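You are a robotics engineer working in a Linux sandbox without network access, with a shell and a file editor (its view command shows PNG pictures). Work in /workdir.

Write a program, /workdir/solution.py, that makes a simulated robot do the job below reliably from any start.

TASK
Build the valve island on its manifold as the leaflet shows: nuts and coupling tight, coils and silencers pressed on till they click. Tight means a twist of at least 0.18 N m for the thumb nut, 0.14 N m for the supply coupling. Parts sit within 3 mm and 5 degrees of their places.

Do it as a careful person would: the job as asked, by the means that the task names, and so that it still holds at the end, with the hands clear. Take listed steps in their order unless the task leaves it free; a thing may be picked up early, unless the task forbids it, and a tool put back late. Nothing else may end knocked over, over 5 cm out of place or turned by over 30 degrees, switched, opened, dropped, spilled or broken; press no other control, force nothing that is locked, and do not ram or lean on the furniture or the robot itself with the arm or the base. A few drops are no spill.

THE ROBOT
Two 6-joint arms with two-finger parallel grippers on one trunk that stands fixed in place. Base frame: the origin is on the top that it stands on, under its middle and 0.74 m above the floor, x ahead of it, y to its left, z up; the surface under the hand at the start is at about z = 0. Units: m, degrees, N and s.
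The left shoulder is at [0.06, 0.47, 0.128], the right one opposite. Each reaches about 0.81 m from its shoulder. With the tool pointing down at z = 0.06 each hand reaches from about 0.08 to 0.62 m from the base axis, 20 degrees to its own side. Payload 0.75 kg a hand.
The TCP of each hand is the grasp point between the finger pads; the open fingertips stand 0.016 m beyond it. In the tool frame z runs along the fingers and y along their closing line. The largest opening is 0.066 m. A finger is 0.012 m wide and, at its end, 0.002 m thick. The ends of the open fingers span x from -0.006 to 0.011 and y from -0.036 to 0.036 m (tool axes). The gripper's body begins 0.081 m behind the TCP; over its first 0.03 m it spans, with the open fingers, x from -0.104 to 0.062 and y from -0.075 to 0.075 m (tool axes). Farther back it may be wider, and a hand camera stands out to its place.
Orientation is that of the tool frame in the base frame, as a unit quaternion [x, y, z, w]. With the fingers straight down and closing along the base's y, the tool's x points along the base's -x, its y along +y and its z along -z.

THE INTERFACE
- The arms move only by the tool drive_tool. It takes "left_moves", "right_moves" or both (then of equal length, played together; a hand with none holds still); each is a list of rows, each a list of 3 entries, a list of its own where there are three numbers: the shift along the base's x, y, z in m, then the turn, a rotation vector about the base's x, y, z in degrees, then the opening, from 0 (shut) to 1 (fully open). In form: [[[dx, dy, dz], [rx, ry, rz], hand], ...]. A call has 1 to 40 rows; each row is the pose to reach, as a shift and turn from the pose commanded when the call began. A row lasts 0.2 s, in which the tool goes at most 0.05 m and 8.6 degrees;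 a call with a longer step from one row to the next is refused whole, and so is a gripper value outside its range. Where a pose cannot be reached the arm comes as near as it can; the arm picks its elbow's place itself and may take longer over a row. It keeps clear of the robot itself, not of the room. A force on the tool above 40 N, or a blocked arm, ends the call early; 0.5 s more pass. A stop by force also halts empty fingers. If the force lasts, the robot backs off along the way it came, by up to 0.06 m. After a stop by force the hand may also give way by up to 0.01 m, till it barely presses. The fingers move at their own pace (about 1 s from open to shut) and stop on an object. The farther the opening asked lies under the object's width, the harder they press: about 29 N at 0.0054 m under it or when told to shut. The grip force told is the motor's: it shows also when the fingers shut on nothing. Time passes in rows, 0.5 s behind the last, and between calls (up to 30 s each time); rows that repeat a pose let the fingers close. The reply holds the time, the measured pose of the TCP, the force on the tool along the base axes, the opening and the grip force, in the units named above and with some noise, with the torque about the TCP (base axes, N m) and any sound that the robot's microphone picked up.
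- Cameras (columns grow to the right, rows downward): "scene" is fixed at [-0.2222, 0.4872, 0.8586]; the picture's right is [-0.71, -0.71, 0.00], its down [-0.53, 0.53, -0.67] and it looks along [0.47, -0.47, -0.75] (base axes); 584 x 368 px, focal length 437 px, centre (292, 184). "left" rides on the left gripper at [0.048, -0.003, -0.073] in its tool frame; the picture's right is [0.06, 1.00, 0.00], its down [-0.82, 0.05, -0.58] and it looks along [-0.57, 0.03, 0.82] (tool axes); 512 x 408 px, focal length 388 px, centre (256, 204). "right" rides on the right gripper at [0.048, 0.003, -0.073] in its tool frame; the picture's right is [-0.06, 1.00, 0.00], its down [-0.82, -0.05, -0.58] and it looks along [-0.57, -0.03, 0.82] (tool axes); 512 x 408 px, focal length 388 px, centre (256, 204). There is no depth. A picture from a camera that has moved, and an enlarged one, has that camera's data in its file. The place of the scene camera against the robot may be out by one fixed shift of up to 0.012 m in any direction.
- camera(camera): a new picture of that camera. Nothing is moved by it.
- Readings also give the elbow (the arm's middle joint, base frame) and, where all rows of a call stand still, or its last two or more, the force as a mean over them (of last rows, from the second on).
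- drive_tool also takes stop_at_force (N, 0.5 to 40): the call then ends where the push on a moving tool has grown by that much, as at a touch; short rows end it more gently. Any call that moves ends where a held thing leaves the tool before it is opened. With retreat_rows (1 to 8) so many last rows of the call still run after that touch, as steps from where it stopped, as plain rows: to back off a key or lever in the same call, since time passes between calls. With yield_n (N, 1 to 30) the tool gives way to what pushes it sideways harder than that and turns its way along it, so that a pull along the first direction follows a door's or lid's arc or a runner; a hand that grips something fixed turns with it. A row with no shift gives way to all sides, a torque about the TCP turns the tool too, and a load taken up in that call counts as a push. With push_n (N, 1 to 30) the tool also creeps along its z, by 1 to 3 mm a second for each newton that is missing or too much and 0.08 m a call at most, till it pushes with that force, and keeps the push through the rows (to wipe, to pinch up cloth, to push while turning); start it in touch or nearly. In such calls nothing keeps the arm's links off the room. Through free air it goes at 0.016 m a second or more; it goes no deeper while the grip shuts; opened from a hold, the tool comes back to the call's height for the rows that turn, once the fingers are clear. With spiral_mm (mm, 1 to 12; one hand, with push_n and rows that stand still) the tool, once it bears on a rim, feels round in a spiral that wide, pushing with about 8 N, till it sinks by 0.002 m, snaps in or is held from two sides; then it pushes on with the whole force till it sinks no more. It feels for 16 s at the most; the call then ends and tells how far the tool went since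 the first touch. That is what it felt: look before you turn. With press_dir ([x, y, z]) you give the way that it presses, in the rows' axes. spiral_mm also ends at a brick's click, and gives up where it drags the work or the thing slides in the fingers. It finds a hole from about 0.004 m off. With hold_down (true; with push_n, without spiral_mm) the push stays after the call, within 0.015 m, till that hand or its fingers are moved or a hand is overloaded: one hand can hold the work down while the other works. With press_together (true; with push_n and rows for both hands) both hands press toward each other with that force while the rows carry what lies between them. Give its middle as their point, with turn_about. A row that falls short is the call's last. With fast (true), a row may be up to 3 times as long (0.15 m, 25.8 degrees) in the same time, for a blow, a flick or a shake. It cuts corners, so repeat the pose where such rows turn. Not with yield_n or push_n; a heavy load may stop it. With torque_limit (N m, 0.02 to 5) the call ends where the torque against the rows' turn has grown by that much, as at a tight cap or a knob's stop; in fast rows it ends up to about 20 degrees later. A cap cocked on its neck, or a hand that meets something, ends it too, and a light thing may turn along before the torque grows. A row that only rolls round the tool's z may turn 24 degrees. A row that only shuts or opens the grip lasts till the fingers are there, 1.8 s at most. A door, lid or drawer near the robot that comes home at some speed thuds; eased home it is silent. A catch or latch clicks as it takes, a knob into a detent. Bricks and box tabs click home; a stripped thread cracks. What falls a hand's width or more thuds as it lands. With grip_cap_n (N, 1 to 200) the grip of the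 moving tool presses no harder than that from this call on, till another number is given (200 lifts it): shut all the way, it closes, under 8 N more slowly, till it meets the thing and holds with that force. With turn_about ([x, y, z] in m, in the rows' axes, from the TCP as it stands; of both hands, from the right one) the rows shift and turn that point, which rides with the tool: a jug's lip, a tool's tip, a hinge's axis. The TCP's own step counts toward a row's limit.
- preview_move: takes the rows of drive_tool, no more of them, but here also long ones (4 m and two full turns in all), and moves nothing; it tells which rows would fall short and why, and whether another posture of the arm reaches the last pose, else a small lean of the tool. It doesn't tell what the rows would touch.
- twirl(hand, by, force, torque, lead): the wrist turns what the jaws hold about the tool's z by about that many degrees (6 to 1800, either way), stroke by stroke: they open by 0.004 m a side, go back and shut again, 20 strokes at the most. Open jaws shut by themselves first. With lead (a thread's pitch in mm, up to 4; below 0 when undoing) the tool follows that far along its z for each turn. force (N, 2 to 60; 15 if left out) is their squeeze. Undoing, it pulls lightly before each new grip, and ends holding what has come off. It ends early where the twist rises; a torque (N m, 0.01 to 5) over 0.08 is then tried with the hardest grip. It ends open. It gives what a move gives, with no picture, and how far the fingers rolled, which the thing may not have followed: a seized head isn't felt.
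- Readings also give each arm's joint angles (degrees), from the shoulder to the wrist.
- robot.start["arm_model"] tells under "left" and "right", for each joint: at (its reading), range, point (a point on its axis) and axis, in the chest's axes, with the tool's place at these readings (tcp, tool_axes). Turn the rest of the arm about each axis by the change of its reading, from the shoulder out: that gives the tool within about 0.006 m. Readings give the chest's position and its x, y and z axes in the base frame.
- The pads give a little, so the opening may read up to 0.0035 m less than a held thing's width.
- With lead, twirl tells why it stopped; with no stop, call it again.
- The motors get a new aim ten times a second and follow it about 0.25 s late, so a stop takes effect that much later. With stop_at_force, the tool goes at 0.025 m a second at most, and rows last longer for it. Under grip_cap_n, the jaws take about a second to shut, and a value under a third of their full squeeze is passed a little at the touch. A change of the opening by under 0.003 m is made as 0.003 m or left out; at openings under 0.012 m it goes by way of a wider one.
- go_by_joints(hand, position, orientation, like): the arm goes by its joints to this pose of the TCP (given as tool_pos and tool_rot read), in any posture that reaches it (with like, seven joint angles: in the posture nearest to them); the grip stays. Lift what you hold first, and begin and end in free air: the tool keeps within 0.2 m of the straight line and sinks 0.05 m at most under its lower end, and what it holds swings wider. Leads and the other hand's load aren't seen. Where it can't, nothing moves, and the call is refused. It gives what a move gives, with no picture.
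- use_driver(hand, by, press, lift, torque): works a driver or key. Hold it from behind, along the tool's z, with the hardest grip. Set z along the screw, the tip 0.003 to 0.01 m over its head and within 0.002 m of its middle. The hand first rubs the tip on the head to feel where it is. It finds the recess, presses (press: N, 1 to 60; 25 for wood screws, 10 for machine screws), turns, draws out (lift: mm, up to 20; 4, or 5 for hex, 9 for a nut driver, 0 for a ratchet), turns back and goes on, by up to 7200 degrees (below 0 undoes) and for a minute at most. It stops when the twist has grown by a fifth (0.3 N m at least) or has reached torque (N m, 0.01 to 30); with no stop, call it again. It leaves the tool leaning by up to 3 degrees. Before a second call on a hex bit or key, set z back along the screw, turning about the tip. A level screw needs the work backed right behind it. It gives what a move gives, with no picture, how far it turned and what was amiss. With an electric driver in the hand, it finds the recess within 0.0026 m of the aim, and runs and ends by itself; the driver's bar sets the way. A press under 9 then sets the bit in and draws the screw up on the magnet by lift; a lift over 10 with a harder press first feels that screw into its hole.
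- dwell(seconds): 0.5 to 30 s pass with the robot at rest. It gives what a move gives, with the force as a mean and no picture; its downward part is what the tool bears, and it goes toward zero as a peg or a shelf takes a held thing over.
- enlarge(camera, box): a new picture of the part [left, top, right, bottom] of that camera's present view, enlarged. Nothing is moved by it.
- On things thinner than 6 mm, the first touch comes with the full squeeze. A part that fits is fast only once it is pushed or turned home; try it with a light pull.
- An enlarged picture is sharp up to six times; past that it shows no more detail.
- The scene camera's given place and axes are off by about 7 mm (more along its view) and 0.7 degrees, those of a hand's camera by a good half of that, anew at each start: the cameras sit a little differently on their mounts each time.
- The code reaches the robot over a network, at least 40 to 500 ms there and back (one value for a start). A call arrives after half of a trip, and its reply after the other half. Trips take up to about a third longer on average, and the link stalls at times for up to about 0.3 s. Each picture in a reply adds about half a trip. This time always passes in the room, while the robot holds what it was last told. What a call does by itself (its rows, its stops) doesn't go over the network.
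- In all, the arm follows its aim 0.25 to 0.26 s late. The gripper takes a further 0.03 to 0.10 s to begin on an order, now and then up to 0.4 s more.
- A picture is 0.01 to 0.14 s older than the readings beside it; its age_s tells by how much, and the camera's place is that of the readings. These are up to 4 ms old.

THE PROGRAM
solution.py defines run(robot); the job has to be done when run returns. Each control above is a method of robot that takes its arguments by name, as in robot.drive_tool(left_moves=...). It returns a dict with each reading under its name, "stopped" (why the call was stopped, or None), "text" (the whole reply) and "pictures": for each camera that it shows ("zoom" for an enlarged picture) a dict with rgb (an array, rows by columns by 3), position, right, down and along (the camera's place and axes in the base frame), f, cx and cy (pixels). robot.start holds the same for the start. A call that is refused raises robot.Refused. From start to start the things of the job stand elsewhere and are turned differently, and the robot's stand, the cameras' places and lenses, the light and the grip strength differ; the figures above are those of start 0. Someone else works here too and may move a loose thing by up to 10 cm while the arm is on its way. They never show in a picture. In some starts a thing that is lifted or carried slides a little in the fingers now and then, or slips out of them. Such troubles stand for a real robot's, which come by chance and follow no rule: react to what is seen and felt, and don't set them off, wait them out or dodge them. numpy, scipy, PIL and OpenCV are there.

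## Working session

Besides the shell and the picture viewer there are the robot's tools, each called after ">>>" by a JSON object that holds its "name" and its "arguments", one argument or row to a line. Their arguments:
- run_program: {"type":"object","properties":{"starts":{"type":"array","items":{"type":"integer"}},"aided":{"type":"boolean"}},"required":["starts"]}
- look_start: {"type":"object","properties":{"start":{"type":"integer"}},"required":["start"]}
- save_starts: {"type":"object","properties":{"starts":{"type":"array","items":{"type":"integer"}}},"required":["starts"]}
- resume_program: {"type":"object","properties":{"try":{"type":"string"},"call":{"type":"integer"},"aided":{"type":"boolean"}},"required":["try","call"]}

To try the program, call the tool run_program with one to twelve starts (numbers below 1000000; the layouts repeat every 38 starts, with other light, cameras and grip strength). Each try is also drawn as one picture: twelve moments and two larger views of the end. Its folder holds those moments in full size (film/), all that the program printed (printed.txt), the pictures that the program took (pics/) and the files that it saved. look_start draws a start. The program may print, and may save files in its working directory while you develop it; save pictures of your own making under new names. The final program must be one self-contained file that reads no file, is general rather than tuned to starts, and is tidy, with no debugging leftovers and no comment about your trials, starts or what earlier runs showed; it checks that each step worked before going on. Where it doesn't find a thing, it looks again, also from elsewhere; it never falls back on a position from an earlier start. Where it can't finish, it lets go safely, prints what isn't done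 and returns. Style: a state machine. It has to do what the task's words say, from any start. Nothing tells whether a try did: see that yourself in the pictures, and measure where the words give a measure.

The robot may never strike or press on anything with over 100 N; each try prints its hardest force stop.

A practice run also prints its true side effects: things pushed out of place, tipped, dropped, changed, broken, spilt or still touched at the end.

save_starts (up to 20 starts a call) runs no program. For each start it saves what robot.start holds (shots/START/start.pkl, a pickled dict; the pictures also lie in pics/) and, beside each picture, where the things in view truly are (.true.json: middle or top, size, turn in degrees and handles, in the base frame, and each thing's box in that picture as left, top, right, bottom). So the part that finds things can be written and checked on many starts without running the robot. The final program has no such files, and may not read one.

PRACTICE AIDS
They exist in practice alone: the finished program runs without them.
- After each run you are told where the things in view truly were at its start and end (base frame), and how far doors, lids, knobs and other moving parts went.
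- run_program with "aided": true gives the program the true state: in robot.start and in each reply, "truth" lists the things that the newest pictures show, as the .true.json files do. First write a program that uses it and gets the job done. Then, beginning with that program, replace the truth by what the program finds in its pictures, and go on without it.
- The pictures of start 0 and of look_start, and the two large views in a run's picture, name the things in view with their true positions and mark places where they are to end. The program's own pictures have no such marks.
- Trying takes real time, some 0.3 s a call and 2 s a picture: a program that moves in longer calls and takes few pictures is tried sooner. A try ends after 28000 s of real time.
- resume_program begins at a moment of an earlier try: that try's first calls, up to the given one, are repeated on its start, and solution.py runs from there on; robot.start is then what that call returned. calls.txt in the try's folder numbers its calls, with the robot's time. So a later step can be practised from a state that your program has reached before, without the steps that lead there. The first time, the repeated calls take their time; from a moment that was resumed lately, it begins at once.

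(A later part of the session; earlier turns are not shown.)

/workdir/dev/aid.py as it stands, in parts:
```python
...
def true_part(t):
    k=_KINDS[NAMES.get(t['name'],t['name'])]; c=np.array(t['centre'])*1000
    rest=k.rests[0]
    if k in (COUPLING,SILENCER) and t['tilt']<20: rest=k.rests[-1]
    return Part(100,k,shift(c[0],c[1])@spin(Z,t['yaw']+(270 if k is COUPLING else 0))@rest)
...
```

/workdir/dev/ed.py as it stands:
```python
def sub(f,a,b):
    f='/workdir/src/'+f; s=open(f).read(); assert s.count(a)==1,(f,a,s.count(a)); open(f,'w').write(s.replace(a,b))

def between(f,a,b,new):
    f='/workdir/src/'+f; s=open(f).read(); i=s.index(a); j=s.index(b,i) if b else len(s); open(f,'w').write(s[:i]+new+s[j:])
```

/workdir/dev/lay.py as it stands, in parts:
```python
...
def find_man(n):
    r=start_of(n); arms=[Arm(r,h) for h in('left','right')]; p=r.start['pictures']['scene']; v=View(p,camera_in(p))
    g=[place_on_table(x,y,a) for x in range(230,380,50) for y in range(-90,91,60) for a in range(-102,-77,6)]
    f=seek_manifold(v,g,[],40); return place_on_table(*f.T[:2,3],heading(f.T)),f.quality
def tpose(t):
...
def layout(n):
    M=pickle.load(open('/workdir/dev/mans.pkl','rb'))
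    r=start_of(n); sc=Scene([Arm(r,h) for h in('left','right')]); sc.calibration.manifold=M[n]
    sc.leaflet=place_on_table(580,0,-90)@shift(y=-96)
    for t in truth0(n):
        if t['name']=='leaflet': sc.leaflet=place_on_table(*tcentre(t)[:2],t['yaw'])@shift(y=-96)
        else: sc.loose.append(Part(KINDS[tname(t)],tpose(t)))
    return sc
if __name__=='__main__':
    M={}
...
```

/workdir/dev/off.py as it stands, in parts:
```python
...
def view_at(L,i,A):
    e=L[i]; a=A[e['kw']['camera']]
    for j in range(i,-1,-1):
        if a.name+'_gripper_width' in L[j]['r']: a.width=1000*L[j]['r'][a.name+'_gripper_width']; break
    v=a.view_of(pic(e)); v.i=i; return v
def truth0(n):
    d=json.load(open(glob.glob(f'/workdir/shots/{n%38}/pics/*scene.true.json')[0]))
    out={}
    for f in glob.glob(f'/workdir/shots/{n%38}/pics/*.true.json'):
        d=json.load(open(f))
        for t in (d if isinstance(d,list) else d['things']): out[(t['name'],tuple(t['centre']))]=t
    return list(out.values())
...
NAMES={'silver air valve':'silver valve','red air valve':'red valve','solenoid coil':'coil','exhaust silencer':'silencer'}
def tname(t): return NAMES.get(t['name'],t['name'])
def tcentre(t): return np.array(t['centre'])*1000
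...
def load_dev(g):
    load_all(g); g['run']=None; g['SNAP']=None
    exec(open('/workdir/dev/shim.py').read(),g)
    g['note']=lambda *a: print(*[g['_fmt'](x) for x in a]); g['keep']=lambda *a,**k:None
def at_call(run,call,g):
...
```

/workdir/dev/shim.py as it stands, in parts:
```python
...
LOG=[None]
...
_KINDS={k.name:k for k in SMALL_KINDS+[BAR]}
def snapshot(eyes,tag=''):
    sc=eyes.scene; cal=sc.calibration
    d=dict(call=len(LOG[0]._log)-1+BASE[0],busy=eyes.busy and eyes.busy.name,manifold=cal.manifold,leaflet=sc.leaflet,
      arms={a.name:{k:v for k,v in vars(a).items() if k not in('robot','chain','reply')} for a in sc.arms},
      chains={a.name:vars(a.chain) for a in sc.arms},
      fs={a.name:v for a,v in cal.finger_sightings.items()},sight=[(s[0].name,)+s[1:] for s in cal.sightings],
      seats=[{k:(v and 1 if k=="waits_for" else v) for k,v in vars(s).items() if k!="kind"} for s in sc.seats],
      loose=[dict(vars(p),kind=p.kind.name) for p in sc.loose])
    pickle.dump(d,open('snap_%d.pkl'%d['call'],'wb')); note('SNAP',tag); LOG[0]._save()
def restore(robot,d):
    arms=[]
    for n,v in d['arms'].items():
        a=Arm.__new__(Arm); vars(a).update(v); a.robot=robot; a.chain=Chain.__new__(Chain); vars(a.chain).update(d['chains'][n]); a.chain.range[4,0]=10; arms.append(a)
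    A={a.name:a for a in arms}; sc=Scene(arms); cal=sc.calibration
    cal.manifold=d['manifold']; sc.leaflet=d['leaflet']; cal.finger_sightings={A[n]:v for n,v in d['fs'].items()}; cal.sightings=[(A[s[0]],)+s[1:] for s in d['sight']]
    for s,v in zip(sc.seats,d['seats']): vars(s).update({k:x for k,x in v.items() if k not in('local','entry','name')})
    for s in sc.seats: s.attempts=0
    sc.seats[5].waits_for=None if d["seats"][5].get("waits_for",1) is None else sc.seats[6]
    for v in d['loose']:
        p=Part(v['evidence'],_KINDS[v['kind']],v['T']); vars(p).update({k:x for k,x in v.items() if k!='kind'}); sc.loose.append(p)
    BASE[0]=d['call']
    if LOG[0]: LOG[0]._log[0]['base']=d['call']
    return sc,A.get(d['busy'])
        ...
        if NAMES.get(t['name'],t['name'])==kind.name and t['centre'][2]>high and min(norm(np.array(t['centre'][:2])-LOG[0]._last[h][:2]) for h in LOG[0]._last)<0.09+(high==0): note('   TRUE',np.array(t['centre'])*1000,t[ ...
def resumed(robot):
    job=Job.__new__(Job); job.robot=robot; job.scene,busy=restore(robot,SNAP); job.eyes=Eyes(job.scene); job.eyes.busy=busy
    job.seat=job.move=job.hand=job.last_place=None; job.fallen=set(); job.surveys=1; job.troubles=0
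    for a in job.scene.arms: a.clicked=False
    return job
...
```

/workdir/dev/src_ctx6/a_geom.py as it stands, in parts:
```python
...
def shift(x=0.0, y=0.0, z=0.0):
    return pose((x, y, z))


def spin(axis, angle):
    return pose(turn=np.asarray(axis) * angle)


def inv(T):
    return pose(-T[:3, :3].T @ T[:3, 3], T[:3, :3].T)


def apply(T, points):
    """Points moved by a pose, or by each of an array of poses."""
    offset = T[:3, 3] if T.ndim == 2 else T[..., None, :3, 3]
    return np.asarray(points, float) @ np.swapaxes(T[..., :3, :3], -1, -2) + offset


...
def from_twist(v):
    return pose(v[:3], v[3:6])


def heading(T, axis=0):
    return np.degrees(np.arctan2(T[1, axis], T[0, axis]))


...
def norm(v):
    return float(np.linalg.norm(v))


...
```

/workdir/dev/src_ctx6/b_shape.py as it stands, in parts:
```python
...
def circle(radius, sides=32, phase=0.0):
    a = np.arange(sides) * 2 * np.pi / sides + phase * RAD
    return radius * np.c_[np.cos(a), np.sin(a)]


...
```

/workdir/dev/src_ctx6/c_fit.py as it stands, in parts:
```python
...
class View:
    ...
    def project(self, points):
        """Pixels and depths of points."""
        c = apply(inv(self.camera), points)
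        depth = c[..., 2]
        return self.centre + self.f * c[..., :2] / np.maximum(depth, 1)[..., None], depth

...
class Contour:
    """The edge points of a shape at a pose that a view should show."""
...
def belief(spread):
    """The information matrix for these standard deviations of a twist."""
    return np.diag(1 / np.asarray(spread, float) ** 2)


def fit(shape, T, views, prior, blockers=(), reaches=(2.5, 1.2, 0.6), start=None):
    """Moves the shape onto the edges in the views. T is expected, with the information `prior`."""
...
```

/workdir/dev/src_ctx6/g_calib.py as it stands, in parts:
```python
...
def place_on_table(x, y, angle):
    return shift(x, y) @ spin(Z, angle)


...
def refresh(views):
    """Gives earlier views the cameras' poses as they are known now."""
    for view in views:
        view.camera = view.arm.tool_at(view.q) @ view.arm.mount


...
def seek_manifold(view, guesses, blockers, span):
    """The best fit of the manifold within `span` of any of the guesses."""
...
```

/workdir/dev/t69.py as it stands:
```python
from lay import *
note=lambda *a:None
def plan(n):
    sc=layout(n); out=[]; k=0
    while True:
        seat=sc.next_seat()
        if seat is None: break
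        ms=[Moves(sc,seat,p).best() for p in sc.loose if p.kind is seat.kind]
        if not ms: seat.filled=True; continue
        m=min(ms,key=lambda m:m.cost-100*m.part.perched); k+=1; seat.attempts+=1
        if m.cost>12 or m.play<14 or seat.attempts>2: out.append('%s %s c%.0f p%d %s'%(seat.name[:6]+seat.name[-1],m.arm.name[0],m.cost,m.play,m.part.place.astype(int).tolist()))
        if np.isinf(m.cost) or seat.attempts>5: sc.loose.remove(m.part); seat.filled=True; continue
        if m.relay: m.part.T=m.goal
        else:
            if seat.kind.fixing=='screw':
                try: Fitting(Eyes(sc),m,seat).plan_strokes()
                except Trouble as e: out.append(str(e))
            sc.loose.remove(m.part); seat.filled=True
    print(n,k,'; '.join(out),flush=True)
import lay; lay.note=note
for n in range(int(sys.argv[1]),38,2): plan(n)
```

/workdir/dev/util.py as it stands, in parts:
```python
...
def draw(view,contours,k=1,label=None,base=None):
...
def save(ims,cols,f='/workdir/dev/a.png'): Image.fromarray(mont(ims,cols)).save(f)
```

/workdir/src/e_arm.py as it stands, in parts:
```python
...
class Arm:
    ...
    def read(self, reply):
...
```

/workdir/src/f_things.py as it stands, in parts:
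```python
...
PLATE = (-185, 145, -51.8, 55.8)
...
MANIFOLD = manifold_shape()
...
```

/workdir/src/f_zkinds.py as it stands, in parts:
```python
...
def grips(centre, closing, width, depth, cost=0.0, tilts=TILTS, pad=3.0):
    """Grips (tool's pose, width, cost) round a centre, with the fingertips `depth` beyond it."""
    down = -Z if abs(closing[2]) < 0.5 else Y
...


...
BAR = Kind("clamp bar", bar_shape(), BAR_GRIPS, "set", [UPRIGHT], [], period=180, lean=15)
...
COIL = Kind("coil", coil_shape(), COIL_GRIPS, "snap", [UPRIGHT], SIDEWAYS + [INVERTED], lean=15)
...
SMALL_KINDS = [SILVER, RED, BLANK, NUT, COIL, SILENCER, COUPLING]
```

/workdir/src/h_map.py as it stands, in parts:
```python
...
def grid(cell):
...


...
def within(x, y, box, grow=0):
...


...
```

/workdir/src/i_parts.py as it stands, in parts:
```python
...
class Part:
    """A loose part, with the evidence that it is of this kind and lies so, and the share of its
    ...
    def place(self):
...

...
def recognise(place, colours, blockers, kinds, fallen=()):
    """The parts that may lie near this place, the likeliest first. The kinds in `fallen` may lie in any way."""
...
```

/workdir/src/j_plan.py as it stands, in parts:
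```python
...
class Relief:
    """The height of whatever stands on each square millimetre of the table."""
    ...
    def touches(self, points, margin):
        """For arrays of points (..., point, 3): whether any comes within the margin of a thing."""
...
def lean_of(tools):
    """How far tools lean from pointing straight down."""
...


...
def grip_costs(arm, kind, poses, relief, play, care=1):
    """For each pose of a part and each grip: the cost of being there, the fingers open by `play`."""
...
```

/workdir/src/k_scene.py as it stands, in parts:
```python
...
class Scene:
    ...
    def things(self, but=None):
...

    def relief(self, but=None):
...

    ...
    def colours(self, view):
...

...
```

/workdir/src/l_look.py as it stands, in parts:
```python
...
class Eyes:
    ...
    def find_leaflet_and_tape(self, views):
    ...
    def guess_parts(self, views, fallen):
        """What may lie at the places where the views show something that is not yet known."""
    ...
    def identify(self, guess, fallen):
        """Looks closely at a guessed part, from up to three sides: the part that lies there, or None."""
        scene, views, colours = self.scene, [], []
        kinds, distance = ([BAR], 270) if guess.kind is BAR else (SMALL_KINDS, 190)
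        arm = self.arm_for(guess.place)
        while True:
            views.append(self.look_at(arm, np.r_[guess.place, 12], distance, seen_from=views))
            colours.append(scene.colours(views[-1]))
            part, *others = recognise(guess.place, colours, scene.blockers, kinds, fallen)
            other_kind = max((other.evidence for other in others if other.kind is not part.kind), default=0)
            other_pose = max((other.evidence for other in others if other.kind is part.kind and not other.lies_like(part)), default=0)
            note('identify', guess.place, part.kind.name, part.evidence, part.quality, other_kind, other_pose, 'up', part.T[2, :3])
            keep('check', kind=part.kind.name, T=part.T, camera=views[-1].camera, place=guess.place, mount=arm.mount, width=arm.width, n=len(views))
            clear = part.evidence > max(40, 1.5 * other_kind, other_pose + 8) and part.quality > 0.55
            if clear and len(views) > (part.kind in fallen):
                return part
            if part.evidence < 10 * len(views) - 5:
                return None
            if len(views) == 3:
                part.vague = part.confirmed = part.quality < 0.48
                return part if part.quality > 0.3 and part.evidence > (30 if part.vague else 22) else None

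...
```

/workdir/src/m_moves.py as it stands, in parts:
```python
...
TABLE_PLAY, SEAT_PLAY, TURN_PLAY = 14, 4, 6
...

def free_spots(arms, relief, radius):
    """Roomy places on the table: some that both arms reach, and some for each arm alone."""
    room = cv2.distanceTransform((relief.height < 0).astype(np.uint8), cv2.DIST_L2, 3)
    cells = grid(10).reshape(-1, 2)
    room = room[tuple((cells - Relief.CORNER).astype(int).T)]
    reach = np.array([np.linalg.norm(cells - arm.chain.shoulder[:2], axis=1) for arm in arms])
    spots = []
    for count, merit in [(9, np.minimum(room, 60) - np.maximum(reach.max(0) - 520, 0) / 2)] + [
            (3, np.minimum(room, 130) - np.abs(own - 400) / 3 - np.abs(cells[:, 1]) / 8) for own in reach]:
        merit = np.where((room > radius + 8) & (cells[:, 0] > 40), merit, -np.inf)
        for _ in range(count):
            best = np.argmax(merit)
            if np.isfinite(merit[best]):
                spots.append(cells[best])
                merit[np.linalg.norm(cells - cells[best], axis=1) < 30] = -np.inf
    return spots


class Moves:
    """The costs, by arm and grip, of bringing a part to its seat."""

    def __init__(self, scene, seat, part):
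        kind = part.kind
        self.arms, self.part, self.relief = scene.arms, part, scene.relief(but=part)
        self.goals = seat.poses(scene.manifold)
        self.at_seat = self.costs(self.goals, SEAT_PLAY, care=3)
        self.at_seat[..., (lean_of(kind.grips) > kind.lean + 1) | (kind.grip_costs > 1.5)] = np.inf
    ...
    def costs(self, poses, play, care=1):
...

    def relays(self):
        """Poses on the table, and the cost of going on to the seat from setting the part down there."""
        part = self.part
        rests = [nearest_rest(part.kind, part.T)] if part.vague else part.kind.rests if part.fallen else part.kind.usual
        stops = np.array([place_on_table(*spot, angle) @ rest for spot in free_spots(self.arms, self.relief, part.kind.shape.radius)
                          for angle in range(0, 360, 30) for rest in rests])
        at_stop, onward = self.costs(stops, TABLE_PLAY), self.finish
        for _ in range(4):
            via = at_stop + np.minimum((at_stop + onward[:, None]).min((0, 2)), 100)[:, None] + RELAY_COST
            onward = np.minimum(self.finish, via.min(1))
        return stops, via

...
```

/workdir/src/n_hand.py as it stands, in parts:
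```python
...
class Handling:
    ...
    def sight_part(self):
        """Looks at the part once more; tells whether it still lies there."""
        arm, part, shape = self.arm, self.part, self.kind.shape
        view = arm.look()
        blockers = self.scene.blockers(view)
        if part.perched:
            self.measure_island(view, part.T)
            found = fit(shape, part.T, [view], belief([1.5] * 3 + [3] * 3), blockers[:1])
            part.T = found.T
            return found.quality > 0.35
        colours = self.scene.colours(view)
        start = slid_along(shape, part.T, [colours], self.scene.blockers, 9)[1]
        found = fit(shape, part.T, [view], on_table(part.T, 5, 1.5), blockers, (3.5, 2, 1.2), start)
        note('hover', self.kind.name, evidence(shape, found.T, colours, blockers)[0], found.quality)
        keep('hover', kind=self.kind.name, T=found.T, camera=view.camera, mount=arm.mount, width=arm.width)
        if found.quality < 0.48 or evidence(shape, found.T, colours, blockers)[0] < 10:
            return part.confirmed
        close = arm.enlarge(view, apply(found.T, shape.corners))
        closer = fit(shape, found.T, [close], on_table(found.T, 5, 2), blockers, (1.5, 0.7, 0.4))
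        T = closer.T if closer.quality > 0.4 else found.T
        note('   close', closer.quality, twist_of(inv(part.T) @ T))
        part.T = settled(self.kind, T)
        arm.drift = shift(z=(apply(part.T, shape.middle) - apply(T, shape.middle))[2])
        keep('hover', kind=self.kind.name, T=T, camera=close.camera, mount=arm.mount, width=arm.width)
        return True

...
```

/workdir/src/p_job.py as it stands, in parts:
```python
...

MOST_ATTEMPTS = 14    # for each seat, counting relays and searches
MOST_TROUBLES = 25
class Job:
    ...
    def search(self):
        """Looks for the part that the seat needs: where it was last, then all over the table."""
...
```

```bash
cd /workdir/dev; cat o0.txt o1.txt | grep -E "^[0-9]|Error" | sort -n | sed 's/ p14//g; s/[a-z0-9]* [lr] c[01] \[[^]]*\];\?//g' | awk 'NF>2' | cut -c1-330; cat > t70.py <<'E'
from lay import *
def topview(sc,extra=()):
    rel=Relief(sc.things()+list(extra)); im=np.clip(rel.height,0,130)/130*200+55*(rel.height>0); return np.dstack([im[150:850,150:1450][::-1,::-1]]*3).astype(np.uint8)
if __name__=='__main__':
    ims=[]
    for n in map(int,sys.argv[1:]):
        im=cv2.resize(topview(layout(n)),None,fx=.6,fy=.6,interpolation=cv2.INTER_AREA); cv2.putText(im,str(n),(3,14),0,0.5,(255,0,255),1); ims.append(im)
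    save(ims,2)
E
python3 t70.py 4 10 20 36
```

```text
3 21 silenc2 r c19 [354, -125];  
4 27 clamp r l c103 [52, 255]; clamp r l c103 [270, 200]; clamp r l c103 [270, 200]; clamp r l c103 [270, 200]; clamp r l c103 [270, 200]; clamp r l c103 [270, 200];  silenc2 r c22 [201, -234];  
6 21  silenc2 r c19 [78, -327]; 
9 21 silver4 r c16 [174, -141]; 
10 18  silenc2 l cinf [173, 47]
11 24  silenc2 r c13 [184, -229];  supplyg r c12 [193, -417]; 
18 17 silenc2 l c12 [372, 15]; 
20 26 clamp r l c103 [268, 205]; clamp r l c103 [260, 190]; clamp r l c103 [260, 190]; clamp r l c103 [260, 190]; clamp r l c103 [260, 190]; clamp r l c103 [260, 190]; coil o4 l cinf [328, -175]; silenc2 r c20 [355, -35]; 
25 23 supplyg r c13 [373, -252]; 
26 19 red va2 l cinf [233, 85]; silver4 l cinf [173, -42]; silenc2 l cinf [168, -137]; supplyg r c15 p8 [165, -209]; 
33 20  silenc2 r c13 [232, -231]; 
36 21 blanki3 l cinf [183, 39]; 
```

View /workdir/dev/a.png

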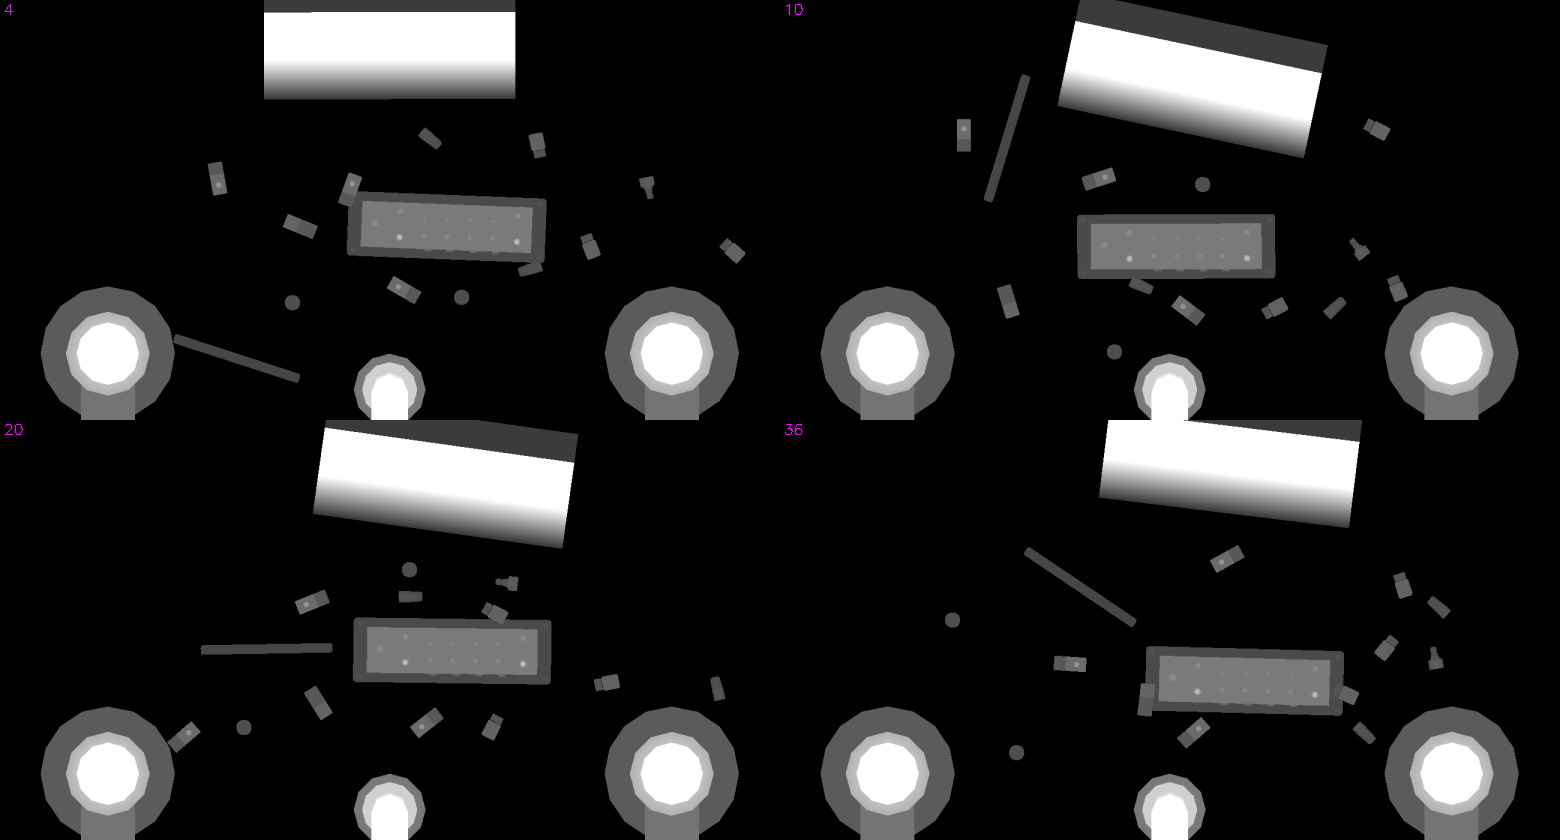

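```bash
cd /workdir/dev; python3 - <<'E'
from ed import sub,between
s=open('lay.py').read()
s=s.replace('''    g=[place''','''    d=json.load(open(f'/workdir/shots/{n}/pics/000_scene.true.json')); d=[t for t in (d if isinstance(d,list) else d['things']) if t['name'] not in('leaflet','clamp bar')]
    C=np.array([tcentre(t) for t in d]); B=np.array([np.reshape(t['box'],(2,2)).mean(0)-.5 for t in d]); cam=v.camera
    def res(x):
        v.camera=cam@from_twist(x); return np.r_[(v.project(C)[0]-B).ravel(),x/[12,12,14,.7,.7,.7]]
    res(least_squares(res,np.zeros(6),loss='soft_l1').x)
    g=[place''')
s=s.replace('''    f=seek_manifold(v,g,[],40); return''','''    fs=[]
    for T in sorted((search(MANIFOLD,T,v,[],40,2.2) for T in g),key=lambda x:-x[1])[:8]:
        f=fit(MANIFOLD,T[0],[v],belief([30,30,1,.1,.1,5]),(),(8,5,3,2)); 
        if not Relief([(MANIFOLD,f.T)]).touches(C*[1,1,0],18): fs.append(f)
    if not fs: print('BAD',end=' '); fs=[f]
    f=max(fs,key=lambda f:f.amount); return''')
s=s.replace("range(230,380,50) for y in range(-90,91,60) for a in range(-102,-77,6)","range(230,380,50) for y in range(-150,151,60) for a in (-90,)")
open('lay.py','w').write(s)
between('m_moves.py','def free_spots','class Moves','''def free_spots(arms, relief):
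    """Roomy places on the table: some that both arms reach, and some for each arm alone."""
    room = cv2.distanceTransform((relief.height < 0).astype(np.uint8), cv2.DIST_L2, 3)
    cells = grid(10).reshape(-1, 2)
    room = room[tuple((cells - Relief.CORNER).astype(int).T)]
    reach = np.array([np.linalg.norm(cells - arm.chain.shoulder[:2], axis=1) for arm in arms])
    spots = []
    for count, merit in [(12, np.minimum(room, 60) - np.maximum(reach.max(0) - 540, 0) / 2)] + [
            (3, np.minimum(room, 130) - np.abs(own - 400) / 3 - np.abs(cells[:, 1]) / 8) for own in reach]:
        merit = np.where((room > 20) & (cells[:, 0] > 40), merit, -np.inf)
        for _ in range(count):
            best = np.argmax(merit)
            if np.isfinite(merit[best]):
                spots.append(cells[best])
                merit[np.linalg.norm(cells - cells[best], axis=1) < 30] = -np.inf
    return spots


''')
sub('m_moves.py','''free_spots(self.arms, self.relief, part.kind.shape.radius)
                          for angle in range(0, 360, 30) for rest in rests])
        at_stop, onward = self.costs(stops, TABLE_PLAY), self.finish
''','''free_spots(self.arms, self.relief)
                          for angle in range(0, 360, 15 if part.kind is BAR else 30) for rest in rests])
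        outlines = apply(stops, part.kind.shape.probes)
        clear = ~self.relief.touches(outlines, 9)
        stops, tight = stops[clear], self.relief.touches(outlines[clear], 24)
        at_stop, onward = self.costs(stops, TABLE_PLAY) + 0.5 * tight[:, None], self.finish
''')
E
export OMP_NUM_THREADS=1 OPENBLAS_NUM_THREADS=1; time python3 lay.py | sed 's/\.//g'
```

```text
Traceback (most recent call last):
  File "/workdir/dev/lay.py", line 35, in <module>
    M[n],q=find_man(n); print(n,M[n][:2,3].round(),round(heading(M[n])),round(q,2),len(truth0(n)),end=' | ')
           ~~~~~~~~^^^
  File "/workdir/dev/lay.py", line 10, in find_man
    C=np.array([tcentre(t) for t in d]); B=np.array([np.reshape(t['box'],(2,2)).mean(0)-.5 for t in d]); cam=v.camera
                                                                ~^^^^^^^
KeyError: 'box'

real	0m3.436s
user	0m2.663s
sys	0m0.065s
```

```bash
cd /workdir/dev; sed -i "s/if t\['name'\] not in('leaflet','clamp bar')\]/if t['name'] not in('leaflet','clamp bar') and 'box' in t]/" lay.py; export OMP_NUM_THREADS=1 OPENBLAS_NUM_THREADS=1; time python3 lay.py | sed 's/\. / /g; s/\.\]/]/g'
```

```text
0 [298 -72] -90 0.8 14 | 1 [295 -69] -90 0.78 14 | 2 [295  32] -90 0.76 14 | 3 [ 246 -122] -90 0.74 13 | 4 [ 296 -171] -91 0.78 13 | 5 [297  33] -90 0.81 13 | 6 [246  31] -90 0.4 14 | 7 [296 -69] -90 0.77 13 | 8 [297  31] -90 0.78 13 | 9 [ 295 -171] -90 0.7 14 | 10 [247 -19] -90 0.75 14 | 11 [ 296 -171] -90 0.78 14 | BAD 12 [ 297 -146] -90 0.36 14 | 13 [296 -24] -90 0.43 14 | 14 [296 -71] -90 0.44 13 | 15 [298 -68] -90 0.6 11 | 16 [295 -71] -90 0.59 14 | 17 [296 132] -90 0.76 12 | 18 [297  34] -91 0.54 12 | 19 [296 -16] -90 0.75 14 | 20 [ 245 -117] -90 0.62 14 | 21 [296 131] -90 0.8 13 | 22 [295 132] -90 0.66 13 | 23 [295 131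] -90 0.72 13 | 24 [ 296 -170] -90 0.76 14 | 25 [ 296 -170] -90 0.74 14 | 26 [ 296 -169] -90 0.59 14 | 27 [297  28] -90 0.78 13 | 28 [ 245 -120] -90 0.68 14 | 29 [296 -22] -90 0.78 14 | 30 [246 -20] -90 0.71 13 | 31 [247 -21] -90 0.76 14 | 32 [295 -18] -90 0.42 13 | 33 [247 -34] -91 0.51 14 | 34 [ 297 -121] -90 0.77 14 | 35 [297 127] -90 0.62 11 | 36 [ 297 -171] -90 0.75 14 | 37 [296 -69] -90 0.57 13 | 
real	0m32.287s
user	0m27.452s
sys	0m1.595s
```

```bash
cd /workdir/dev; python3 - <<'E'
from lay import *
M=pickle.load(open('mans.pkl','rb')); M[12]=place_on_table(296,-70,-90); M[33]=place_on_table(246,-70,-90); pickle.dump(M,open('mans.pkl','wb'))
E
sed -i 's/for n in range(int(sys.argv\[1\]),38,2): plan(n)/for n in map(int,sys.argv[1:]): plan(n)/; s/m.cost>12 or m.play<14 or seat.attempts>2/m.cost>12 or m.play<14 or seat.attempts>3/' t69.py
export OMP_NUM_THREADS=1 OPENBLAS_NUM_THREADS=1; time (python3 t69.py 4 9 10 11 24 3 28 17> o0.txt 2>&1 & python3 t69.py 20 26 36 25 33 34 35 32 > o1.txt 2>&1; wait); cat o0.txt o1.txt | grep -E "^[0-9]|Error" | sort -n | sed 's/ p14//g' | cut -c1-260
```

```text
4 23 
9 21 
10 19 silenc2 r c19 p14 [173, 47]
11 23 
24 21 
3 21 silenc2 r c19 p14 [354, -125]
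28 22 
20 22 
25 23 supplyg r c20 [373, -252]
26 23 
32 21 
33 23 silenc2 r c17 p8 [232, -231]
34 23 
35 12 
36 22 
real	8m15.040s
user	11m24.879s
sys	0m7.513s
```

```bash
cd /workdir/dev; cat > t71.py <<'E'
from lay import *
rng=np.random.default_rng(int(sys.argv[1])); out=[]
for n in range(int(sys.argv[1]),38,2):
    sc=layout(n); sc.seats[5].waits_for=None
    for seat in sc.seats:
        ps=[p for p in sc.loose if p.kind is seat.kind]
        if ps and seat.kind is not BAR:
            p=ps[0]; k=p.kind; solid=Relief(sc.things(but=p)); rel=sc.relief(but=p)
            for trial in range(4):
                start=p.place if trial<3 else np.array([120,rng.uniform(-60,60)])
                ri=rng.integers(len(k.rests)); R=spin(Z,rng.uniform(0,360))@k.rests[ri]; way=circle(1,1,rng.uniform(0,360))[0]
                far=rng.uniform(0,130 if k.round else 70)
                Ts=np.array([shift(*(start+way*d))@R for d in np.arange(0,far+1)])
                hit=solid.touches(apply(Ts,k.shape.probes),0)
                if hit[0]: continue
                j=np.argmax(np.r_[hit,True])-1; T=Ts[max(0,j-int(rng.uniform(0,6)))]
                c=[np.array([grip_costs(a,k,T[None],rel,pl) for a in sc.arms]).min() for pl in (14,8,5)]
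                alone=c[2]
                if np.isinf(c[2]):
                    L=sc.loose; sc.loose=[]; r2=sc.relief(); sc.loose=L
                    alone=np.array([grip_costs(a,k,T[None],r2,5) for a in sc.arms]).min()
                out.append(dict(n=n,seat=seat.name,kind=k.name,rest=ri,T=T,hit=hit.any(),c=c,alone=alone))
        if ps: sc.loose.remove(ps[0])
        seat.filled=True
pickle.dump(out,open(f'mc{sys.argv[1]}.pkl','wb'))
E
cat > t72.py <<'E'
from lay import *
from collections import Counter
O=pickle.load(open('mc0.pkl','rb'))+pickle.load(open('mc1.pkl','rb'))
print(len(O),'hit',np.mean([o['hit'] for o in O]),'inf by play',np.isinf([o['c'] for o in O]).mean(0),'alone',np.isinf([o['alone'] for o in O]).mean())
def where(o):
    p=o['T'][:2,3]; M=pickle.load(open('mans.pkl','rb'))[o['n']]; q=apply(inv(M),np.r_[p,0])
    return 'nb' if np.isfinite(o['alone']) else 'man' if within(q[0],q[1],PLATE,45) else 'mast' if norm(p)<115 else 'base' if min(norm(p-[60,470]),norm(p-[60,-470]))<160 else 'leaf' if p[0]>400 and abs(p[1])<330 else 'far'
print(sorted(Counter((where(o),o['kind'][:6],int(o['rest'])) for o in O if np.isinf(o['c'][2])).items()))
print(Counter(where(o) for o in O if np.isinf(o['c'][2])))
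E
export OMP_NUM_THREADS=1 OPENBLAS_NUM_THREADS=1; time (python3 t71.py 0 & python3 t71.py 1; wait); python3 t72.py | tr -d "',"
```

```text
1710 hit 0.11812865497076024 inf by play [0.01 0.   0.  ] alone 0.0035087719298245615
[((far supply 2) 1) ((leaf blanki 5) 1) ((leaf thumb  2) 1) ((man silenc 0) 1) ((mast supply 2) 1) ((mast thumb  2) 1) ((nb silver 1) 1)]
Counter({leaf: 2 mast: 2 nb: 1 man: 1 far: 1})
real	1m13.583s
user	1m44.653s
sys	0m8.332s
```

```bash
cd /workdir/dev; cat > t73.py <<'E'
from lay import *
for k in SMALL_KINDS[int(sys.argv[1])+1::2]:
    for ri,rest in enumerate(k.rests):
        if ri<len(k.usual): continue
        sc=layout(0); seat=[s for s in sc.seats if s.kind is k][0]
        for s in sc.seats[:sc.seats.index(seat)]: s.filled=True; sc.loose.remove([p for p in sc.loose if p.kind is s.kind][0])
        p=[p for p in sc.loose if p.kind is k][0]; p.T=place_on_table(*p.place,40)@rest; out=[]
        for i in range(6):
            m=Moves(sc,seat,p).best(); t0=p.T@k.grips[m.grip]; t1=m.goal@k.grips[m.grip]
            out.append('%s c%.0f w%d lean %d>%d up%s'%(m.arm.name[0],m.cost,k.widths[m.grip],lean_of(t0),lean_of(t1),m.goal[2,:3].round(1).tolist()))
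            if not m.relay or np.isinf(m.cost): break
            p.T=m.goal
        print(k.name,ri,' | '.join(out).replace('-0.0','0').replace('.0','').replace(',',''),flush=True)
E
export OMP_NUM_THREADS=1 OPENBLAS_NUM_THREADS=1; time (python3 t73.py 0 & python3 t73.py 1; wait) | sort
```

```text
blanking block 1 l c7 w54 lean 48>42 up[0 0 1] | r c1 w54 lean 0>0 up[0 0 1]
blanking block 2 l c8 w54 lean 48>42 up[0 0 1] | r c1 w54 lean 0>0 up[0 0 1]
blanking block 3 l c10 w24 lean 0>0 up[0 1 0] | l c7 w24 lean 42>48 up[0 0 1] | r c1 w54 lean 0>0 up[0 0 1]
blanking block 4 l c7 w24 lean 48>42 up[0 0 1] | r c1 w54 lean 0>0 up[0 0 1]
blanking block 5 l c13 w24 lean 27>47 up[0 1 0] | l c7 w24 lean 42>48 up[0 0 1] | r c1 w54 lean 0>0 up[0 0 1]
coil 1 r c16 w28 lean 0>0 up[-1 0 0] | l c11 w41 lean 48>42 up[0 0 1] | r c1 w24 lean 0>0 up[0 0 1]
coil 2 r c16 w28 lean 0>0 up[1 0 0] | l c11 w41 lean 42>48 up[0 0 1] | r c1 w24 lean 0>0 up[0 0 1]
coil 3 r c10 w24 lean 0>0 up[0 1 0] | r c7 w24 lean 48>42 up[0 0 1] | r c1 w24 lean 0>0 up[0 0 1]
coil 4 r c10 w24 lean 0>0 up[0 -1 0] | r c7 w24 lean 48>42 up[0 0 1] | r c1 w24 lean 0>0 up[0 0 1]
coil 5 r c19 w24 lean 0>0 up[0 0 -1] | l c15 w24 lean 48>42 up[0 -1 0] | l c7 w24 lean 42>48 up[0 0 1] | r c1 w24 lean 0>0 up[0 0 1]
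red valve 1 l c7 w54 lean 48>42 up[0 0 1] | r c1 w54 lean 0>0 up[0 0 1]
red valve 2 l c8 w54 lean 48>42 up[0 0 1] | r c1 w54 lean 0>0 up[0 0 1]
red valve 3 l c8 w24 lean 36>54 up[0 0 1] | r c1 w54 lean 0>0 up[0 0 1]
red valve 4 l c10 w24 lean 0>0 up[0 -1 0] | l c7 w24 lean 48>42 up[0 0 1] | r c1 w54 lean 0>0 up[0 0 1]
red valve 5 l c11 w24 lean 0>42 up[0 1 0] | l c7 w24 lean 48>42 up[0 0 1] | r c1 w54 lean 0>0 up[0 0 1]
supply coupling 2 r c10 w26 lean 1>14 up[-1 0 0] | r c6 w26 lean 42>48 up[0 0 1] | l c0 w26 lean 0>0 up[0 0 1]
thumb nut 1 l c13 w26 lean 48>42 up[-1 0 0] | l c6 w26 lean 42>48 up[0 0 1] | l c0 w26 lean 0>0 up[0 0 1]
thumb nut 2 l c7 w26 lean 42>48 up[0 0 1] | l c0 w26 lean 0>0 up[0 0 1]
real	3m29.655s
user	4m44.619s
sys	0m1.679s
```

```bash
cd /workdir/dev; sed -i 's/MOST_ATTEMPTS = 14/MOST_ATTEMPTS = 20/' ../src/p_job.py; python3 - <<'E'
s=open('shim.py').read()
s=s.replace("leaflet=sc.leaflet,","leaflet=sc.leaflet,tape=sc.tape,").replace("sc.leaflet=d['leaflet'];","sc.leaflet=d['leaflet']; sc.tape=d.get('tape');")
s=s.replace("loose=[dict(vars(p),kind=p.kind.name) for p in sc.loose])","loose=[dict(vars(p),kind=p.kind.name,barred=set()) for p in sc.loose])")
s=s.replace("p=Part(v['evidence'],_KINDS[v['kind']],v['T'])","p=Part(_KINDS[v['kind']],v['T'])")
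s=s.replace('''def resumed(robot):''','''def true_part(kind,place):
    ts=[t for t in LOG[0]._log[-1]['r'].get('truth',[]) if t['name']!='leaflet']
    if not ts: return ''
    t=min(ts,key=lambda t:norm(np.array(t['centre'][:2])*1000-place))
    return 'TRUE %s d%.0f z%.0f yaw%.0f tilt%.0f'%(NAMES.get(t['name'],t['name'])[:6],norm(np.array(t['centre'][:2])*1000-place),t['centre'][2]*1000,t['yaw'],t['tilt'])
def resumed(robot):''')
open('shim.py','w').write(s)
from ed import sub
sub('l_look.py',"other_kind, other_pose, 'up', part.T[2, :3])","other_kind, other_pose, 'up', part.T[2, :3], true_part(part.kind, part.place))")
sub('n_hand.py',"blockers)[0], found.quality)\n        keep","blockers)[0], found.quality, true_part(self.kind, part.place))\n        keep")
E
cat > t74.py <<'E'
from off import *
load_dev(globals())
run='028_'+sys.argv[1]
sc,L=at_call(run,125,globals()); A={a.name:a for a in sc.arms}; ey=Eyes(sc)
for a in sc.arms: a.drift=np.eye(4)
V=[view_at(L,i,A) for i,e in enumerate(L) if e['name']=='camera'][:16]; refresh(V)
t=time.time(); ey.find_leaflet_and_tape(V); print('tape',sc.tape[:2,3],heading(sc.tape),time.time()-t); tape=sc.tape
sc.loose=[]; note=lambda *a:None
for s in sc.seats: s.filled=False
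G=ey.guess_parts(V,()); print(time.time()-t)
TT=truth0(int(sys.argv[1]))
for g in G:
    x=min(TT,key=lambda x:norm(tcentre(x)[:2]-g.place)); d=norm(tcentre(x)[:2]-g.place)
    print(g.kind.name[:6],g.place.astype(int),int(g.evidence),'OK' if d<15 and tname(x)==g.kind.name else tname(x)[:6] if d<15 else '--',end='; ')
if sys.argv[1]=='1':
    sc,L=at_call(run,611,globals()); sc.tape=tape; A={a.name:a for a in sc.arms}; C=[]; ims=[]
    print([t for t in L[612]['r']['truth'] if norm(tcentre(t)[:2]-[221,-83])<30])
    for i in (612,615,617):
        v=view_at(L,i,A); v.camera=dict(L[i]['extra'])['check']['camera']; C.append(sc.colours(v)); t=time.time()
        F=recognise(np.array([221.7,-82.6]),C,sc.blockers,SMALL_KINDS,[COIL])
        print(time.time()-t,[(p.kind.name[:5],int(p.evidence),round(float(p.quality),2),p.T[2,:3].round().tolist()) for p in F[:4]])
    for c in C: ims+=[draw(c.view,[Contour(COIL.shape,F[0].T,c.view)],1)]
    for c in C: ims+=[(np.clip(c.suits[...,[3,0,2]]*.5+.5,0,1)*255).astype(np.uint8)]
    save(ims,3)
E
export OMP_NUM_THREADS=1; python3 t74.py 0 > o0.txt 2>&1 & python3 t74.py 1; wait; cat o0.txt
```

```text
tape [ 181.22 -103.88] 0.015990751638141863 3.3686294555664062
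47.94767618179321
clamp  [288 340] 100 OK; blanki [446 326] 106 OK; red va [228 456] 103 OK; silver [418 -23] 79 OK; coil [ 407 -238] 74 OK; coil [ 355 -386] 81 OK; thumb  [ 448 -125] 82 OK; supply [372 184] 43 thumb ; silenc [ 267 -342] 81 OK; silenc [ 440 -322] 86 OK; coil [161 -41] 61 OK; silver [180 172] 82 OK; blanki [ 557 -195] 46 --; supply [ 369 -324] 28 OK; blanki [ 616 -220] 3 --; supply [ 541 -288] -9 --; supply [49 10] 3 --; [{'name': 'solenoid coil', 'centre': [0.218, -0.085, 0.016], 'size': [0.024, 0.041, 0.028], 'yaw': 117.0, 'tilt': 112, 'foot_top_z': [0.0, 0.033]}]
2.523343324661255 [('coil', 67, 0.39, [1.0, 0.0, 0.0]), ('coil', 67, 0.41, [1.0, 0.0, 0.0]), ('coil', 60, 0.33, [-1.0, 0.0, 0.0]), ('coil', 54, 0.28, [0.0, 0.0, -1.0])]
4.663049221038818 [('coil', 59, 0.37, [1.0, 0.0, 0.0]), ('coil', 54, 0.37, [1.0, 0.0, 0.0]), ('coil', 46, 0.32, [-1.0, 0.0, 0.0]), ('coil', 42, 0.27, [0.0, 0.0, -1.0])]
5.61882209777832 [('coil', 60, 0.41, [1.0, 0.0, 0.0]), ('coil', 42, 0.34, [-1.0, 0.0, 0.0]), ('coil', 42, 0.36, [-1.0, 0.0, 0.0]), ('coil', 39, 0.32, [1.0, 0.0, 0.0])]
tape [ 184.12 -323.6 ] 0.12748039307132136 3.8305182456970215
46.25717854499817
clamp  [304 396] 100 OK; blanki [438 222] 105 OK; coil [412 -62] 74 OK; coil [ 394 -314] 103 OK; silver [140 -84] 70 OK; red va [288 198] 47 OK; silenc [ 437 -392] 82 OK; coil [ 451 -255] 69 OK; thumb  [431  53] 89 OK; silenc [ 240 -520] 87 OK; silver [205 279] 40 OK; thumb  [465 157] 92 OK; blanki [201 261] 36 --; blanki [ 593 -335] 29 --; supply [ 192 -177] 28 OK; blanki [64 -5] 10 --; 
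```

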